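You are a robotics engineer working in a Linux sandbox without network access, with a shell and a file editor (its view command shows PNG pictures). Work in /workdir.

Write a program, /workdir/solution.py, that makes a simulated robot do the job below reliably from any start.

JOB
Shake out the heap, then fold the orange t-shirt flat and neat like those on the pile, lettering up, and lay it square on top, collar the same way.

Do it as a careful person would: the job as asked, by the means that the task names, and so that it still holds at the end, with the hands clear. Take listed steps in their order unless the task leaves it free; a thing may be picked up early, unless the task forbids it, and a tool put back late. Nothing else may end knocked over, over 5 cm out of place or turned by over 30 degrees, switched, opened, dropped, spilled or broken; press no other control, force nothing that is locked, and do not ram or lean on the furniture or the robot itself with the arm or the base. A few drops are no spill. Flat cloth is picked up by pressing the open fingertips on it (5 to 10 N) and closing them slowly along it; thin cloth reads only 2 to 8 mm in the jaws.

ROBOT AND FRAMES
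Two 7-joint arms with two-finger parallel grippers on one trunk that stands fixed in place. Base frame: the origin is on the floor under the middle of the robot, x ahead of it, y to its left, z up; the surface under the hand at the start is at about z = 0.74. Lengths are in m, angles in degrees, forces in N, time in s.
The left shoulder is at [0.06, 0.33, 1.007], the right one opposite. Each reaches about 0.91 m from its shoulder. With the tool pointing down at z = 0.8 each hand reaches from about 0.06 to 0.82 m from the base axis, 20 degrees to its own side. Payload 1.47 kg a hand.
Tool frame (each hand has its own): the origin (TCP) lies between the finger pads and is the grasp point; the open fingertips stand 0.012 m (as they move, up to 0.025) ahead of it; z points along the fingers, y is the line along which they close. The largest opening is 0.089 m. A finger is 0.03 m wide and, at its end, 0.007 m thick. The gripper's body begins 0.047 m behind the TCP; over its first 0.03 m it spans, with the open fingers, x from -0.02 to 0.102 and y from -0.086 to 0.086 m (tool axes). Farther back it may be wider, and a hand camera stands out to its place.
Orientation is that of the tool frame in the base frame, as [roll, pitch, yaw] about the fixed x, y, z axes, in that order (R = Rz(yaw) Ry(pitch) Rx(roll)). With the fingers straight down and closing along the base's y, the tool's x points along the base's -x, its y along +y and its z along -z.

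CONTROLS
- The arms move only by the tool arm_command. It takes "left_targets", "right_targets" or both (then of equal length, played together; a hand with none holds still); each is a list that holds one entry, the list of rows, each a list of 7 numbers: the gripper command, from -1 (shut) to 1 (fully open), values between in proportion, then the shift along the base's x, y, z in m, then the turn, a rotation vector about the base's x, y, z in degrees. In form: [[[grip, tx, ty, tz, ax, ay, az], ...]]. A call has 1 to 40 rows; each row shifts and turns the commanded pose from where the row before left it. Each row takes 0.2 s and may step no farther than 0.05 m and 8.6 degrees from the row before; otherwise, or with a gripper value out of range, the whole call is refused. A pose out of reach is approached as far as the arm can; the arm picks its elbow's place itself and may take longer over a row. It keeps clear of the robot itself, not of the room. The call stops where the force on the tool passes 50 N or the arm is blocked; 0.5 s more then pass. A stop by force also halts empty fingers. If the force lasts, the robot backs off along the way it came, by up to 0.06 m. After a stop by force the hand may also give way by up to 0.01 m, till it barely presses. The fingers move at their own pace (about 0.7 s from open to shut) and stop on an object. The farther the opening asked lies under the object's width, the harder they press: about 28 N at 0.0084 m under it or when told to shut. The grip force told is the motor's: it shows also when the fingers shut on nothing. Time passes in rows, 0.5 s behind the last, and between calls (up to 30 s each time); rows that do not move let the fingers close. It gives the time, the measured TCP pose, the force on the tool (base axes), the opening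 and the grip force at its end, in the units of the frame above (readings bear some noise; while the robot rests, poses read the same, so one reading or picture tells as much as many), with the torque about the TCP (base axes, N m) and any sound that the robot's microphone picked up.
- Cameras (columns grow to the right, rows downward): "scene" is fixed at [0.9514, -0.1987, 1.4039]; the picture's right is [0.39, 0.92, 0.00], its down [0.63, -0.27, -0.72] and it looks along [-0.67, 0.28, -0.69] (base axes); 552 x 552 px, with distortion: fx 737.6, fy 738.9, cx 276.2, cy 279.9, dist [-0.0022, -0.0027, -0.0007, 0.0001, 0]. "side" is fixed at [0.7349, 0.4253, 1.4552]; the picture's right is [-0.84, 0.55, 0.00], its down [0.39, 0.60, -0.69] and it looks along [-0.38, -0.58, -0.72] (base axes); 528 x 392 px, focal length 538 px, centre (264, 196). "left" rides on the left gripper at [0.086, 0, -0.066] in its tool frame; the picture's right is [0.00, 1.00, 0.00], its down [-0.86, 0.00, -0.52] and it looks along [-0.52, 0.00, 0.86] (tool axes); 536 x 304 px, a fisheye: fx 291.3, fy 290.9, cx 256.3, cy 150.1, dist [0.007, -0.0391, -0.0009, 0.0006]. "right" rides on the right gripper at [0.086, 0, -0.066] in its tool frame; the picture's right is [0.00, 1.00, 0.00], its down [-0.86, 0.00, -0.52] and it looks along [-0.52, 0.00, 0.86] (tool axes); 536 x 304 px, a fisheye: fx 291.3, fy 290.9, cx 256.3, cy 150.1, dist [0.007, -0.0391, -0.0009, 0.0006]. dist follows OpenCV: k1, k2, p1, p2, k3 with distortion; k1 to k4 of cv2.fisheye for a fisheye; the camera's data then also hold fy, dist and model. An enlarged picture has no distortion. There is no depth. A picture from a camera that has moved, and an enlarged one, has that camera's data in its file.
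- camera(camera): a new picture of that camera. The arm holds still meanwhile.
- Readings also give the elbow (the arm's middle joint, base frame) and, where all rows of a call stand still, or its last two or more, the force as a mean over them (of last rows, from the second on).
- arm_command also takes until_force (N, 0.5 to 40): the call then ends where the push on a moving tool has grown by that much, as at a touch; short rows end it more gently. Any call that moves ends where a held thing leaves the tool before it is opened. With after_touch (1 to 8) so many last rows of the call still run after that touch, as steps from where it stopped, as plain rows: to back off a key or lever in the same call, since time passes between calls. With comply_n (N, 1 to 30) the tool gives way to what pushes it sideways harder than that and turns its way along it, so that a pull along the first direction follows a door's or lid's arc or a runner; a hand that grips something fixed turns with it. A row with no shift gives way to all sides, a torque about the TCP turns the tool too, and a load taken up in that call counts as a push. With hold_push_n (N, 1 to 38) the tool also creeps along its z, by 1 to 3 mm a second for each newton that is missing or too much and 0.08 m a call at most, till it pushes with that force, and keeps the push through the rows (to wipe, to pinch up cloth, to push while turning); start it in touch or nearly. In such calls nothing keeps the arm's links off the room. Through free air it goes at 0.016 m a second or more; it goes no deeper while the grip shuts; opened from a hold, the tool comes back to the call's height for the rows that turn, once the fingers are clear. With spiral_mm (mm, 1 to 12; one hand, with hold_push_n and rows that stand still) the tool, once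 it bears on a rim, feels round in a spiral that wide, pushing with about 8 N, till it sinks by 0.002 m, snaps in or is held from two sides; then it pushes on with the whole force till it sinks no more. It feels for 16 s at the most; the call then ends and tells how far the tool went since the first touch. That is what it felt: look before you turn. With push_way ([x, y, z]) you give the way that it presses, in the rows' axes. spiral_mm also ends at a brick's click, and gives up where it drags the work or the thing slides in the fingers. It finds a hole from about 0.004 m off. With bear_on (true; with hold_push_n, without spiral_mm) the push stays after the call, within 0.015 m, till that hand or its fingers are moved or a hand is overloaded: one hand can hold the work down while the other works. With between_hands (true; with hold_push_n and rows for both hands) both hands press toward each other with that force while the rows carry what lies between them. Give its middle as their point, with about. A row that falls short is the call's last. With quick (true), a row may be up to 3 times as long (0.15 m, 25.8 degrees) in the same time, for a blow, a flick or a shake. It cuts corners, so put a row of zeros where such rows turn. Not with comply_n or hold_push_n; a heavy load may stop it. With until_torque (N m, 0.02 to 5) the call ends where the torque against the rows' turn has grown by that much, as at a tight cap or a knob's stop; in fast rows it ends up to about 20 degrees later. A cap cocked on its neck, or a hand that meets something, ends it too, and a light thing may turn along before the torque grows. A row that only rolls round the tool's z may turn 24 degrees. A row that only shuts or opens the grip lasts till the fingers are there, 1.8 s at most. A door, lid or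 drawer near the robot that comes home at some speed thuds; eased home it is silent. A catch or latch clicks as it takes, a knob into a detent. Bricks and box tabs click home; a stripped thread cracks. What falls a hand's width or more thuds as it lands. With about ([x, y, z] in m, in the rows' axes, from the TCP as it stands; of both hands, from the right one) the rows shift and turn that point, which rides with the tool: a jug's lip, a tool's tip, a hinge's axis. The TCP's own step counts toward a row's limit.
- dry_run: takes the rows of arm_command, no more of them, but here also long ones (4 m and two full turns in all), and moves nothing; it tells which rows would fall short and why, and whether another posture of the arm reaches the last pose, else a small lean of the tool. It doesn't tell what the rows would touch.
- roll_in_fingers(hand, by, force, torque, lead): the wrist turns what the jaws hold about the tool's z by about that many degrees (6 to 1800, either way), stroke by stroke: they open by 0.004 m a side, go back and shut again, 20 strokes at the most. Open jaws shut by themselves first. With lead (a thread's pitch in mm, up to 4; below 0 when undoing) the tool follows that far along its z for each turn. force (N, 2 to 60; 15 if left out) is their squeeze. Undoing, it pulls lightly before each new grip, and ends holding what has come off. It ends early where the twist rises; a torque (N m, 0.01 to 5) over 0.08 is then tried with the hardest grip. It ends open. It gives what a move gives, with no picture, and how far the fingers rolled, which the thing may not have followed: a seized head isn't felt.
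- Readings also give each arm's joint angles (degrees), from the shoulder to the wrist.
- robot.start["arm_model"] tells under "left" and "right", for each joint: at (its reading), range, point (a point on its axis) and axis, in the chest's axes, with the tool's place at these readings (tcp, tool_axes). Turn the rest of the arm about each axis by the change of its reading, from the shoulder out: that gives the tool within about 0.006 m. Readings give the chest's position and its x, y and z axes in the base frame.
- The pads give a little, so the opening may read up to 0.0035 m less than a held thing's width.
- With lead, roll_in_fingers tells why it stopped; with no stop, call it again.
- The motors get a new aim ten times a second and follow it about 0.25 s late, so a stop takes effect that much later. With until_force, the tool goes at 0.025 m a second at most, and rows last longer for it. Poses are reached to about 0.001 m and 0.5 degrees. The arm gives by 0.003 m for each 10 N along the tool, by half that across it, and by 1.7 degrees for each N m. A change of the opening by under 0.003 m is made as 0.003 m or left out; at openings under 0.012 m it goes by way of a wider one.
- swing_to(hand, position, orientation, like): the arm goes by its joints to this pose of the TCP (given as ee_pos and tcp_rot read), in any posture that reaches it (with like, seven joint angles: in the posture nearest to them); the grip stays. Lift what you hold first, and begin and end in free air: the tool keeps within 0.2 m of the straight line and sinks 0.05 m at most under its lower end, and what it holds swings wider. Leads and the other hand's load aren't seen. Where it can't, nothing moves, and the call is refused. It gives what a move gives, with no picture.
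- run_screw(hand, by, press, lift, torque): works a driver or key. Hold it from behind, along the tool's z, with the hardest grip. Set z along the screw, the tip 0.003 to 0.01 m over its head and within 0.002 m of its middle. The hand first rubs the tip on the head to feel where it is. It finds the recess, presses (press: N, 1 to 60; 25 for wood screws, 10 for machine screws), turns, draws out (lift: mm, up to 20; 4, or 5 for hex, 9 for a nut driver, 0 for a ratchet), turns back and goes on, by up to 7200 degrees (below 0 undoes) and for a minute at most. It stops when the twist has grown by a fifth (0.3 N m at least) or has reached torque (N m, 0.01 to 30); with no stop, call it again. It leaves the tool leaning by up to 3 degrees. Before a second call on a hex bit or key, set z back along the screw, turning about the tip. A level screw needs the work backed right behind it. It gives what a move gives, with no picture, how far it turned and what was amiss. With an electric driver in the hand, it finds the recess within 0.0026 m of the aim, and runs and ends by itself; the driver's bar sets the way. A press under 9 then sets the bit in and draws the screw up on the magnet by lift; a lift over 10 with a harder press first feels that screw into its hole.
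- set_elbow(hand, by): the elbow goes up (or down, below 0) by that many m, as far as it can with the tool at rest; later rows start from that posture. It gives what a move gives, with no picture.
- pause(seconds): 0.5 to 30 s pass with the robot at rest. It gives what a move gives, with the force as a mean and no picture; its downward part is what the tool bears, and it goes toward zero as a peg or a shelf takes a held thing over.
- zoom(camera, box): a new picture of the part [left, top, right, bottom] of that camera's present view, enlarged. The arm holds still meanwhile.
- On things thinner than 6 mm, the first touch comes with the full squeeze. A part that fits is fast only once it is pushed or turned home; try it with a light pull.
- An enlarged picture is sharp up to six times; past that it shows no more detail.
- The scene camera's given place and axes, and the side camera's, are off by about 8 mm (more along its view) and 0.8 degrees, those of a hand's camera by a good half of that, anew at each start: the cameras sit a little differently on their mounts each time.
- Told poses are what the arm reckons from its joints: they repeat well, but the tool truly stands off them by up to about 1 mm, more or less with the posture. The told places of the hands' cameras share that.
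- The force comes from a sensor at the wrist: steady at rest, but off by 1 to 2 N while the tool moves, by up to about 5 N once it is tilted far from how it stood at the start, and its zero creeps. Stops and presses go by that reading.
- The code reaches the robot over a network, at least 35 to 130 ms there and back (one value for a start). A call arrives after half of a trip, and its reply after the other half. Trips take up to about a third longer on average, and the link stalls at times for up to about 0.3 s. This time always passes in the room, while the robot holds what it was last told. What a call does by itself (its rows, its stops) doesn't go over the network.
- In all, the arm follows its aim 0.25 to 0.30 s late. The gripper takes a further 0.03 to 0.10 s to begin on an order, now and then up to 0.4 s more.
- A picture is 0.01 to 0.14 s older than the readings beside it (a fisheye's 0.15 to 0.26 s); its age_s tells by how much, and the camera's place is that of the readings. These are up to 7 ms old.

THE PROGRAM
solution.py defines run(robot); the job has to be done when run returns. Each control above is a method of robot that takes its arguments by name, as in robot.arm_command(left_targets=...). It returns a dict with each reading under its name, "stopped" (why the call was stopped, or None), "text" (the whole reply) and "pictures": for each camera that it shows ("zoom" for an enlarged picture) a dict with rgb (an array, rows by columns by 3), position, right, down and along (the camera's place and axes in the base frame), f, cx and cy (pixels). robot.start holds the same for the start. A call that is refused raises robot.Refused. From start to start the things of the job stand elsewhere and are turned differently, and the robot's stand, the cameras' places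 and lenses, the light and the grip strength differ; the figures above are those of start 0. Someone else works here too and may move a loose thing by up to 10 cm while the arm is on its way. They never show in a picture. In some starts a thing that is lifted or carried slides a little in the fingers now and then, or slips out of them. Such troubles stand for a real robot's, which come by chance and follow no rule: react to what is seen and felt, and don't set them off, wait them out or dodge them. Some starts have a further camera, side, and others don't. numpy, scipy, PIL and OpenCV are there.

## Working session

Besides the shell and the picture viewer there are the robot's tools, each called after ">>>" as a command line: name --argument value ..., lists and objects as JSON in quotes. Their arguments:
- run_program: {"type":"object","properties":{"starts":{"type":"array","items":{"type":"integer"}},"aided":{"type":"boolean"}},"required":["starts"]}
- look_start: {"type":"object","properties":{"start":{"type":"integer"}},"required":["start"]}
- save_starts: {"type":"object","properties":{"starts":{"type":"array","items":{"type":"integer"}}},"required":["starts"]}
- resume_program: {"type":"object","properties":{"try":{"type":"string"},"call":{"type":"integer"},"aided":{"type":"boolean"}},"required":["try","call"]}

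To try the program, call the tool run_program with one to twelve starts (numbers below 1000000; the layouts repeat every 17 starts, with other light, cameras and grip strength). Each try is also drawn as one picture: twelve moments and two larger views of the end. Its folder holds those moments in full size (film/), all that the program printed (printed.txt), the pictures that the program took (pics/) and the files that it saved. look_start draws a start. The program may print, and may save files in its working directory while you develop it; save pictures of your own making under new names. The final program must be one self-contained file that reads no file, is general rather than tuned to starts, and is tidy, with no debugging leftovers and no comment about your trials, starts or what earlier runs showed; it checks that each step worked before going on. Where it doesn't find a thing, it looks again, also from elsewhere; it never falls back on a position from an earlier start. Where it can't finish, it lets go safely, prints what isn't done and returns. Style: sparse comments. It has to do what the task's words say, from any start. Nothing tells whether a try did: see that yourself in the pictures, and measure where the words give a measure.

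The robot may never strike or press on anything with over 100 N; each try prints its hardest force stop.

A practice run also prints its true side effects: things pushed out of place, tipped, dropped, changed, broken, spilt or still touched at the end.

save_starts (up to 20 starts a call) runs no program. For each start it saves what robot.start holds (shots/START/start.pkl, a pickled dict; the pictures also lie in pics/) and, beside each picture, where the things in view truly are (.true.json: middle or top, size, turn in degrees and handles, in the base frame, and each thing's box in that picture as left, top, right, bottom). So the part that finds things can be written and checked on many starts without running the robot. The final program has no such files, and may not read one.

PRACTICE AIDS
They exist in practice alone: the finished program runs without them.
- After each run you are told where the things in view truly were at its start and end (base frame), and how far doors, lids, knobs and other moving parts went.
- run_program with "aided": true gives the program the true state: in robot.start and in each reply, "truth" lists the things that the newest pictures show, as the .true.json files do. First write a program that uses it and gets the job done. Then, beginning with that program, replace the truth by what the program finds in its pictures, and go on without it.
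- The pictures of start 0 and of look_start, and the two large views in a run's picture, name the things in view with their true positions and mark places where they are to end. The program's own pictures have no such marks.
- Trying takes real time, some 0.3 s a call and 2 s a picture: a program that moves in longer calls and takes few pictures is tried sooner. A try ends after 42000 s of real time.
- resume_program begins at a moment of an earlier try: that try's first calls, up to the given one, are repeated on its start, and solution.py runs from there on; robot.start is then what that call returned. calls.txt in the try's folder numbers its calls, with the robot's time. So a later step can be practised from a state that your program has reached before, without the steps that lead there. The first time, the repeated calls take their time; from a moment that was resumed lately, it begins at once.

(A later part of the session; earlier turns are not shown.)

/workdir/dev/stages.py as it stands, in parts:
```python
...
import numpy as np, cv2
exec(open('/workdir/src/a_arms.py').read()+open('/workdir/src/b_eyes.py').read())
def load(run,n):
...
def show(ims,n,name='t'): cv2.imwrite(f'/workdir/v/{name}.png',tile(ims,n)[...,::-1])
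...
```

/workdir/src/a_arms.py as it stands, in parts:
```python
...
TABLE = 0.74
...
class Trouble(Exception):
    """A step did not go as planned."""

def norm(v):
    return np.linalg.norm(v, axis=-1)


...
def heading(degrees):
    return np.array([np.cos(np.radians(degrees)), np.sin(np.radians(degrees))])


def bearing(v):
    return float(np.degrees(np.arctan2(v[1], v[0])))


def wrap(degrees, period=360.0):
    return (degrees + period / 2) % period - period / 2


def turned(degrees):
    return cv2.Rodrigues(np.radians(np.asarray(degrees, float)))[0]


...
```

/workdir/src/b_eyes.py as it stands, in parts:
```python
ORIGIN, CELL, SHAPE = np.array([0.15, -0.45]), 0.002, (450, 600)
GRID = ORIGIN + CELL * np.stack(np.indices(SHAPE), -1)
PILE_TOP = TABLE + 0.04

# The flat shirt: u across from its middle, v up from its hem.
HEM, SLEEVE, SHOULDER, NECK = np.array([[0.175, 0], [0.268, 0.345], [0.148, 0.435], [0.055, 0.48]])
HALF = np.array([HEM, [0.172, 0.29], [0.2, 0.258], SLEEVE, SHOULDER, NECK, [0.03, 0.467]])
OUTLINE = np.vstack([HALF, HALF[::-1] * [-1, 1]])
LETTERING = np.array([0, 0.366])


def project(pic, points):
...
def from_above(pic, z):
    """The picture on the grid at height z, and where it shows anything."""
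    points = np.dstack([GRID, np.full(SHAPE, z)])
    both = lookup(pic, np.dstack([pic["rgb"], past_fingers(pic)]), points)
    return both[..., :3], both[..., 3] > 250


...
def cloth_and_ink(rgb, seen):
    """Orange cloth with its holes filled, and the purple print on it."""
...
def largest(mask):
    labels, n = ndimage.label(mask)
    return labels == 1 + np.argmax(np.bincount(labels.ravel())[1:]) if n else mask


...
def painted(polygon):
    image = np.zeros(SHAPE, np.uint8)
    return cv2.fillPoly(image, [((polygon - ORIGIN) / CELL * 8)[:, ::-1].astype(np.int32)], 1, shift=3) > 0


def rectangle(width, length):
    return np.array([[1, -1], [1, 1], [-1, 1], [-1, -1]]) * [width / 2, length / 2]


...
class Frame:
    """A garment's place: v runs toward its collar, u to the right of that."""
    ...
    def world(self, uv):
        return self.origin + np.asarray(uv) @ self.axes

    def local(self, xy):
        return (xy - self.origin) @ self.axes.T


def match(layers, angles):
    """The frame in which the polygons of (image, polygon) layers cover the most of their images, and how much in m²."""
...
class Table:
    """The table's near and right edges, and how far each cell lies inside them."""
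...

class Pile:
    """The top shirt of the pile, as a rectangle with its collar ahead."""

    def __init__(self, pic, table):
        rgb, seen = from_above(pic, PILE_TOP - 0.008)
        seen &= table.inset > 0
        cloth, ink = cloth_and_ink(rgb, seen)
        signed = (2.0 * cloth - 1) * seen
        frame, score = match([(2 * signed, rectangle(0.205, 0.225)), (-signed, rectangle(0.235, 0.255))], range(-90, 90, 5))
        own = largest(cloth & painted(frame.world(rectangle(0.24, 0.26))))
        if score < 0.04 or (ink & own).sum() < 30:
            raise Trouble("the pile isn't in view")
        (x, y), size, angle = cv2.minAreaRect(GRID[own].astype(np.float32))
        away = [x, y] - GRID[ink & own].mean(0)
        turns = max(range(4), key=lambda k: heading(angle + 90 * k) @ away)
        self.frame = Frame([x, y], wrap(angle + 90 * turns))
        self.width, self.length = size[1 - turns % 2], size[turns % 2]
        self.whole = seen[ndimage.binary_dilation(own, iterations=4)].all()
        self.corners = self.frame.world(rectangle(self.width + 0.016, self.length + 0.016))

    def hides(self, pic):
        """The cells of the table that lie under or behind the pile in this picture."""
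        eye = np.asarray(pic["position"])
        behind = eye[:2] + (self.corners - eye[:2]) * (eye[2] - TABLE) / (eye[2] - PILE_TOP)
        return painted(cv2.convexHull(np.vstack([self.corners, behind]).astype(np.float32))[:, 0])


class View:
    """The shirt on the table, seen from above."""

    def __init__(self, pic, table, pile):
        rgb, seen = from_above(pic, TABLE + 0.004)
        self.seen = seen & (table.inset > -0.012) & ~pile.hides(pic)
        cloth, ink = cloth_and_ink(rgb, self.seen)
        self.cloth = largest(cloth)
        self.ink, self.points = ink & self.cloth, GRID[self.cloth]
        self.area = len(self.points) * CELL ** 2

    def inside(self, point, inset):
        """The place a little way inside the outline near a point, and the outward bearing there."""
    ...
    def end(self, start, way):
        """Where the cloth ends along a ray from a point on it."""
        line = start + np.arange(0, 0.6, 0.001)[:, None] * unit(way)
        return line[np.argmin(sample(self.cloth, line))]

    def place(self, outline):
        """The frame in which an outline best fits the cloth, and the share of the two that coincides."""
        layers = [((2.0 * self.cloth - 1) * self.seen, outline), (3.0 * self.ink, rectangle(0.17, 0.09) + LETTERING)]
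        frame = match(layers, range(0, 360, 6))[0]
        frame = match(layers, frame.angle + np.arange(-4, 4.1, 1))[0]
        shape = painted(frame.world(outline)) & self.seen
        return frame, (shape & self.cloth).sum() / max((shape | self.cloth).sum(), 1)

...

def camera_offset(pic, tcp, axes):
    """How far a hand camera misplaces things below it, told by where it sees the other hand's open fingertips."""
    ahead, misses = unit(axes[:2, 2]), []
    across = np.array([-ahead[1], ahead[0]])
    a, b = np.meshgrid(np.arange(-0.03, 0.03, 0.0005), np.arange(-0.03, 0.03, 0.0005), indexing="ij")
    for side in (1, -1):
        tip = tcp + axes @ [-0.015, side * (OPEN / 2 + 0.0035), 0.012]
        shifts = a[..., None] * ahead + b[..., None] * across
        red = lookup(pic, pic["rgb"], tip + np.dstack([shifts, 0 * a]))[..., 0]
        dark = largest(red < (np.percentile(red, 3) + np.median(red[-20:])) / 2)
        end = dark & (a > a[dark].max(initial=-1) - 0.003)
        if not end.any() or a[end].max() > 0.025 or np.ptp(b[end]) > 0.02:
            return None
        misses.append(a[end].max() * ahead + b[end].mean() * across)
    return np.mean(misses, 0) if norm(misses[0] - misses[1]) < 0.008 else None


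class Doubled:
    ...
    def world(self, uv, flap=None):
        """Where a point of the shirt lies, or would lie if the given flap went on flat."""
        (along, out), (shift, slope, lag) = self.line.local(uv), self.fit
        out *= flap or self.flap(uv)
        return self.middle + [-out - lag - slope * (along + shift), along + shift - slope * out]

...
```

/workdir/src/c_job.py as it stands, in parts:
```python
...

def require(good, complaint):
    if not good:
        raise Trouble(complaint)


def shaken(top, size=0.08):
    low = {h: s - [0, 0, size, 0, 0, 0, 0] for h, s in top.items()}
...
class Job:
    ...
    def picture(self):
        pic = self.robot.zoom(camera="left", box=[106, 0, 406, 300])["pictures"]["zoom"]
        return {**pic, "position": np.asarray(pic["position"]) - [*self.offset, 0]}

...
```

```bash
cd /workdir; cp -r src /tmp/src_009; python3 - <<'EOF'
import re
p='/workdir/src/b_eyes.py'; s=open(p).read()
s=s.replace('''LETTERING = np.array([0, 0.366])
''','''LETTERING = np.array([0, 0.366])
WIDTH = 0.204
''')
old=s[s.index('class Pile:'):s.index('class View:')]
new='''class Pile:
    """The top shirt of the pile, as a rectangle with its collar ahead; other marks cloth that isn't part of it."""

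    def __init__(self, pic, table, other):
        rgb, seen = from_above(pic, PILE_TOP - 0.008)
        seen &= table.inset > 0
        cloth, ink = cloth_and_ink(rgb, seen)
        cloth &= ~other
        signed = (2.0 * cloth - 1) * seen
        frame, score = match([(2 * signed, rectangle(0.205, 0.225)), (-signed, rectangle(0.235, 0.255))], range(-90, 90, 5))
        own = largest(cloth & painted(frame.world(rectangle(0.24, 0.26))))
        require(score > 0.04 and (ink & own).sum() > 30, "the pile isn't in view")
        (x, y), size, angle = cv2.minAreaRect(GRID[own].astype(np.float32))
        away = [x, y] - GRID[ink & own].mean(0)
        turns = max(range(4), key=lambda k: heading(angle + 90 * k) @ away)
        self.frame = Frame([x, y], wrap(angle + 90 * turns))
        self.width, self.length = size[1 - turns % 2], size[turns % 2]
        self.whole = seen[ndimage.binary_dilation(own, iterations=4)].all()
        self.corners = self.frame.world(rectangle(self.width + 0.016, self.length + 0.016))

    def hides(self, pic):
        """The cells of the table that lie under or behind the pile in this picture."""
        eye = np.asarray(pic["position"])
        behind = eye[:2] + (self.corners - eye[:2]) * (eye[2] - TABLE) / (eye[2] - PILE_TOP)
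        return painted(cv2.convexHull(np.vstack([self.corners, behind]).astype(np.float32))[:, 0])

    def faults(self, pic, table):
        """How far a shirt laid on the pile juts out and its print lies off the middle, and by what angle it is turned."""
        rgb, seen = from_above(pic, PILE_TOP + 0.012)
        cloth, ink = cloth_and_ink(rgb, seen & (table.inset > -0.02))
        uv = self.frame.local(GRID[largest(cloth)])
        letters = self.frame.local(GRID[ink])
        letters = letters[(abs(letters) < [0.13, 0.075]).all(1)]
        require(len(letters) > 120, "the print doesn't show on the pile")
        jut = (np.percentile(abs(uv), 99.7, axis=0) - FOLDED / 2).max()
        return jut, norm(np.percentile(letters, [3, 97], axis=0).mean(0)), wrap(bearing(np.linalg.eigh(np.cov(letters.T))[1][:, 1]), 180)


'''
s=s.replace(old,new)
s=s.replace('PILE_TOP = TABLE + 0.04\n','PILE_TOP = TABLE + 0.04\nFOLDED = np.array([0.215, 0.244])\n')
s=s.replace('(table.inset > -0.012) & ~pile.hides(pic)','(table.inset > 0.002) & ~pile.hides(pic)')
old=s[s.index('    def place(self, outline):'):s.index('def camera_offset')]
new='''    def place(self, outline, angles=range(0, 360, 6)):
        """The frame in which an outline best fits the cloth, and the share of the two that coincides."""
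        layers = [((2.0 * self.cloth - 1) * self.seen, outline), (3.0 * self.ink, rectangle(0.17, 0.09) + LETTERING)]
        frame = match(layers, angles)[0]
        frame = match(layers, frame.angle + np.arange(-3, 3.1, 1.5))[0]
        shape = painted(frame.world(outline)) & self.seen
        return frame, (shape & self.cloth).sum() / max((shape | self.cloth).sum(), 1)

    def lettering(self, frame):
        """The least and greatest u and v of the print in a frame, or None where it doesn't show."""
        uv = frame.local(GRID[self.ink])
        uv = uv[(abs(uv - LETTERING) < [0.115, 0.075]).all(1)]
        return np.percentile(uv, [1.5, 98.5], axis=0) if len(uv) > 120 else None

    def sleeve(self, frame, side):
        """How much of a sleeve's place is covered."""
        shape = painted(frame.world(HALF[1:5] * [side, 1])) & self.seen
        return self.cloth[shape].mean() if shape.any() else 0.0


class Flat:
    """The shirt lying across the table with its print up, each side either open or folded under."""

    def __init__(self, view):
        angles = [middle + aside for middle in (90, -90) for aside in range(-15, 16, 6)]
        fits = [view.place(np.clip(OUTLINE, [low, 0], [high, 1]), angles) for low in (-1, -WIDTH / 2) for high in (1, WIDTH / 2)]
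        self.view, (self.frame, overlap) = view, max(fits, key=lambda fit: fit[1])
        self.letters = view.lettering(self.frame)
        require(overlap > 0.75 and self.letters is not None, "the shirt doesn't lie flat with its print up")
        self.open = {side: view.sleeve(self.frame, side) > 0.5 for side in (1, -1)}

    def edge(self, side):
        """One side's edge as a line u(v); an open side's ends below its sleeve."""
        v = np.arange(0.05, 0.22 if self.open[side] else 0.41, 0.01)
        u = np.array([self.frame.local(self.view.end(self.frame.world([0, k]), side * self.frame.axes[0]))[0] for k in v])
        line = np.poly1d(np.polyfit(v, u, 1))
        require(np.percentile(abs(u - line(v)), 90) < 0.011, "an edge isn't straight")
        return line

    def fold(self, side):
        """Where a side's fold belongs: its u at the hem and at the shoulder."""
        edge, top = self.edge(side), self.letters[(side + 1) // 2, 0] + side * (WIDTH / 2 - 0.076)
        if self.open[side]:
            return np.array([edge(0.03) - side * (HEM[0] - WIDTH / 2), top])
        return np.array([edge(0.03) - side * 0.008, side * min(side * top, side * edge(0.43) - 0.008)])

    def second_fold(self, side):
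        """Where an open side's fold belongs, going by the other side's, if that one is true."""
        require(self.open[side] and not self.open[-side], "the first fold didn't hold")
        own = self.edge(-side)(np.array([0.03, 0.43])) + side * WIDTH
        require((abs(own - self.fold(side)) < [0.028, 0.02]).all(), "the first fold is out of place")
        return own

    def ends(self, fold):
        """Where a fold's line meets the hem and the shoulder."""
        a, b = self.frame.world([[fold[0], 0.03], [fold[1], 0.43]])
        ends = np.array([self.view.end((a + b) / 2, a - b), self.view.end((a + b) / 2, b - a)])
        require(abs(norm(ends[0] - ends[1]) - 0.456) < 0.035 and abs(fold[0] - fold[1]) < 0.05, "the shirt isn't smooth")
        return ends

    def middle(self):
        """The frame at the middle of the strip, if both sides are folded true."""
        require(not any(self.open.values()), "a sleeve sticks out")
        right, left = self.edge(1), self.edge(-1)
        require(abs((right + left)(0.37) / 2 - self.letters[:, 0].mean()) < 0.016, "the print isn't in the middle")
        require((abs((right - left)([0.03, 0.43]) - WIDTH - 0.005) < 0.022).all(), "the strip's width is off")
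        a, b = self.frame.world([[(right + left)(v) / 2, v] for v in (0, 0.48)])
        frame = Frame(a, bearing(b - a))
        u, v = frame.local(self.view.points).T
        hem, top = np.percentile(v, [0.5, 99.7])
        require(abs(top - hem - 0.47) < 0.025 and np.percentile(abs(u), 99.8) < WIDTH / 2 + 0.022, "something sticks out")
        return Frame(frame.world([0, (hem + top) / 2 + 0.003]), frame.angle)


'''
s=s.replace(old,new)
open(p,'w').write(s)
p='/workdir/src/a_arms.py'; s=open(p).read()
s=s.replace('''def norm(v):''','''def require(good, complaint):
    if not good:
        raise Trouble(complaint)


def norm(v):''',1)
open(p,'w').write(s)
EOF
cat > dev/flats.py <<'EOF'
import sys,time; sys.path.insert(0,'/workdir/dev')
from stages import *
def scene(run,n):
    calls,dump,pics,log=load(run,n)
    k0=next(i for i,(k,p,t) in enumerate(pics) if abs(p['position'][1])>0.1)
    table=Table(pics[k0-1][1]); pile=Pile(pics[k0][1],table,np.zeros(SHAPE,bool))
    return calls,pics[k0+1:],table,pile
def tr(f,*a):
    try: return f(*a)
    except Trouble as t: return str(t)
r=lambda v: np.round(np.array(v)*1000).astype(int).tolist() if not isinstance(v,str) else v
if __name__=='__main__':
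  for n in sys.argv[2:]:
    calls,pics,table,pile=scene(sys.argv[1],n)
    for k,p,t in pics:
        if abs(p['position'][1])>0.1:
            print(f's{n} c{k} pile faults',tr(lambda:np.round(pile.faults(p,table),3))); continue
        v=View(p,table,pile)
        if v.area<0.07: continue
        t0=time.time(); f=tr(Flat,v)
        if isinstance(f,str): print(f's{n} c{k} area {v.area:.3f}',f); continue
        print(f's{n} c{k} area {v.area:.3f} cpu {time.time()-t0:.1f} ang {f.frame.angle:.0f} letters u{r(f.letters[:,0])} v{r(f.letters[:,1])}',end=' ')
        for s in (1,-1):
            e=tr(f.edge,s)
            print(f'| {"open" if f.open[s] else "shut"} edge',e if isinstance(e,str) else r(e([0.03,0.43])),'fold',r(tr(f.fold,s)),'len',r(tr(lambda:norm(np.diff(f.ends(f.fold(s)),axis=0))[0])),('2nd %s'%r(tr(f.second_fold,s))) if f.open[s] else '',end=' ')
        m=tr(f.middle); print('|',m if isinstance(m,str) else ('mid',r(m.local(f.frame.world(f.letters.mean(0))))) ) if not any(f.open.values()) else print()
EOF
python3 dev/flats.py 009 0 1 2 3 4 5 6 9 10 11
```

```text
s0 c71 area 0.117 the shirt doesn't lie flat with its print up
s0 c83 area 0.145 cpu 0.5 ang 90 letters u[-59, 85] v[292, 370] | open edge [177, 188] fold [104, 111] len 456 2nd [85, 95] | shut edge [-119, -109] fold [-111, -85] len 464  
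s0 c92 area 0.137 cpu 0.5 ang 90 letters u[-67, 76] v[296, 370] | shut edge [105, 108] fold [97, 100] len 464  | open edge [-174, -174] fold [-101, -93] len 462 2nd [-99, -96] 
s0 c103 area 0.104 cpu 0.5 ang 88 letters u[-77, 67] v[303, 381] | shut edge [109, 104] fold [101, 93] len 459  | shut edge [-111, -116] fold [-103, -103] len 469  | ('mid', [0, 102])
s0 c105 pile faults [0.312 0.027 5.952]
s0 c116 pile faults [0.284 0.026 5.67 ]
s1 c35 area 0.120 the shirt doesn't lie flat with its print up
s1 c47 area 0.144 cpu 0.5 ang 93 letters u[-62, 82] v[293, 370] | open edge [174, 190] fold [101, 108] len 454 2nd [83, 102] | shut edge [-121, -102] fold [-113, -88] len 481  
s1 c56 area 0.128 cpu 0.5 ang 90 letters u[-69, 75] v[294, 368] | shut edge [94, 92] fold [86, 84] len 462  | open edge [-152, -196] fold [-79, -95] len 454 2nd the first fold is out of place 
s1 c65 area 0.103 cpu 0.5 ang 90 letters u[-60, 80] v[300, 380] | shut edge [108, 105] fold [100, 97] len 462  | shut edge [-113, -109] fold [-105, -86] len 468  | ('mid', [12, 102])
s1 c67 pile faults [0.321 0.025 6.495]
s1 c80 pile faults [0.018 0.024 6.085]
s2 c34 area 0.123 the shirt doesn't lie flat with its print up
s2 c46 area 0.154 cpu 0.5 ang 92 letters u[-58, 87] v[292, 369] | open edge [178, 194] fold [105, 113] len 453 2nd the first fold is out of place | shut edge [-143, -112] fold [-135, -84] len the shirt isn't smooth  
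s2 c55 area 0.111 cpu 0.5 ang 86 letters u[-54, 86] v[302, 392] | shut edge [148, 97] fold [140, 89] len the shirt isn't smooth  | shut edge [-116, -120] fold [-108, -80] len 424  | the print isn't in the middle
s2 c80 area 0.088 the shirt doesn't lie flat with its print up
s3 c41 area 0.117 the shirt doesn't lie flat with its print up
s3 c53 area 0.153 cpu 0.6 ang 98 letters u[-61, 83] v[293, 370] | open edge [184, 178] fold [111, 109] len 453 2nd the first fold is out of place | shut edge [-160, -99] fold [-152, -87] len the shirt isn't smooth  
s3 c62 area 0.138 cpu 0.5 ang 90 letters u[-71, 71] v[302, 378] | shut edge [106, 93] fold [98, 85] len 468  | open edge [-178, -171] fold [-105, -97] len 470 2nd [-98, -111] 
s3 c71 area 0.104 cpu 0.5 ang 92 letters u[-56, 84] v[316, 395] | shut edge [110, 113] fold [102, 105] len 467  | shut edge [-109, -105] fold [-101, -82] len 479  | ('mid', [10, 104])
s3 c73 pile faults [0.304 0.022 6.043]
s3 c85 pile faults [0.04  0.014 3.992]
s4 c34 area 0.130 the shirt doesn't lie flat with its print up
s4 c46 area 0.149 cpu 0.5 ang 98 letters u[-66, 78] v[292, 369] | open edge [179, 176] fold [106, 104] len 460 2nd the first fold is out of place | shut edge [-145, -94] fold [-137, -86] len the shirt isn't smooth  
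s4 c55 area 0.138 cpu 0.5 ang 87 letters u[-74, 69] v[306, 384] | shut edge [108, 89] fold [100, 81] len 471  | open edge [-176, -173] fold [-103, -100] len 470 2nd [-96, -115] 
s4 c64 area 0.102 cpu 0.5 ang 88 letters u[-64, 79] v[320, 398] | shut edge [105, 108] fold [97, 100] len 473  | shut edge [-107, -107] fold [-99, -90] len 473  | ('mid', [8, 101])
s4 c88 area 0.102 the shirt doesn't lie flat with its print up
s4 c98 area 0.108 the shirt doesn't lie flat with its print up
s4 c110 area 0.123 cpu 0.5 ang 93 letters u[-82, 2] v[302, 380] | shut edge [96, 106] fold [88, 28] len the shirt isn't smooth  | open edge [-114, -232] fold [-41, -108] len the shirt isn't smooth 2nd the first fold is out of place 
s5 c50 area 0.115 the shirt doesn't lie flat with its print up
s5 c62 area 0.150 cpu 0.5 ang 96 letters u[-58, 84] v[292, 367] | open edge [176, 178] fold [103, 110] len 449 2nd the first fold is out of place | shut edge [-158, -103] fold [-150, -84] len the shirt isn't smooth  
s5 c71 area 0.111 cpu 0.5 ang 88 letters u[-57, 78] v[301, 388] | shut edge [147, 96] fold [139, 88] len the shirt isn't smooth  | shut edge [-121, -116] fold [-113, -83] len 435  | the print isn't in the middle
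s5 c95 area 0.096 the shirt doesn't lie flat with its print up
s5 c105 area 0.076 the shirt doesn't lie flat with its print up
s5 c117 area 0.130 cpu 0.5 ang 87 letters u[-29, 112] v[306, 391] | open edge [82, 277] fold [9, 138] len the shirt isn't smooth 2nd an edge isn't straight | shut edge an edge isn't straight fold an edge isn't straight len an edge isn't straight  
s6 c34 area 0.106 the shirt doesn't lie flat with its print up
s6 c45 area 0.149 cpu 0.5 ang 93 letters u[-52, 90] v[292, 367] | open edge [184, 189] fold [111, 116] len 449 2nd the first fold is out of place | shut edge [-136, -109] fold [-128, -78] len the shirt isn't smooth  
s6 c55 area 0.131 cpu 0.5 ang 90 letters u[-67, 75] v[300, 374] | shut edge [91, 96] fold [83, 88] len the shirt isn't smooth  | open edge [-170, -165] fold [-97, -93] len 466 2nd [-113, -108] 
s6 c64 area 0.102 cpu 0.5 ang 88 letters u[-60, 80] v[314, 390] | shut edge [115, 98] fold [107, 90] len 473  | shut edge [-105, -109] fold [-97, -86] len 477  | ('mid', [14, 101])
s6 c66 pile faults [ 0.255  0.027 11.545]
s6 c78 pile faults [0.035 0.024 2.061]
s9 c90 area 0.108 the shirt doesn't lie flat with its print up
s9 c102 area 0.154 cpu 0.4 ang -93 letters u[-87, 57] v[294, 370] | shut edge [140, 112] fold [132, 83] len 476  | open edge [-180, -189] fold [-107, -113] len 463 2nd the first fold is out of place 
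s9 c111 area 0.135 cpu 0.4 ang -88 letters u[-76, 66] v[299, 376] | open edge [170, 173] fold [97, 92] len 467 2nd [107, 106] | shut edge [-97, -98] fold [-89, -90] len 469  
s9 c120 area 0.105 cpu 0.4 ang -88 letters u[-83, 61] v[301, 379] | shut edge [112, 111] fold [104, 87] len 469  | shut edge [-115, -106] fold [-107, -98] len 475  | ('mid', [-12, 101])
s9 c122 pile faults [0.272 0.026 6.764]
s9 c132 pile faults [0.028 0.029 1.966]
s10 c41 area 0.113 the shirt doesn't lie flat with its print up
s10 c53 area 0.158 cpu 0.4 ang -93 letters u[-69, 74] v[292, 367] | shut edge [185, 145] fold [177, 100] len the shirt isn't smooth  | open edge [-161, -160] fold [-88, -95] len 453 2nd the first fold is out of place 
s10 c62 area 0.135 cpu 0.5 ang -90 letters u[-75, 69] v[296, 374] | open edge [171, 171] fold [98, 95] len 460 2nd [106, 100] | shut edge [-98, -104] fold [-90, -96] len the shirt isn't smooth  
s10 c71 area 0.100 cpu 0.5 ang -90 letters u[-74, 64] v[306, 382] | shut edge [111, 96] fold [103, 88] len 466  | shut edge [-111, -104] fold [-103, -96] len 468  | ('mid', [-2, 103])
s10 c74 pile faults [0.306 0.026 6.385]
s10 c84 pile faults [ 0.039  0.016 -2.802]
s11 c54 area 0.090 the shirt doesn't lie flat with its print up
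s11 c89 area 0.101 the shirt doesn't lie flat with its print up
s11 c101 area 0.145 cpu 0.5 ang -96 letters u[-88, 52] v[313, 382] | shut edge [143, 100] fold [135, 78] len the shirt isn't smooth  | open edge [-175, -197] fold [-102, -114] len 448 2nd the first fold is out of place 
s11 c110 area 0.107 cpu 0.5 ang -88 letters u[-78, 52] v[315, 395] | shut edge [110, 114] fold [102, 78] len 465  | shut edge [-146, -100] fold [-138, -92] len 454  | the print isn't in the middle
```

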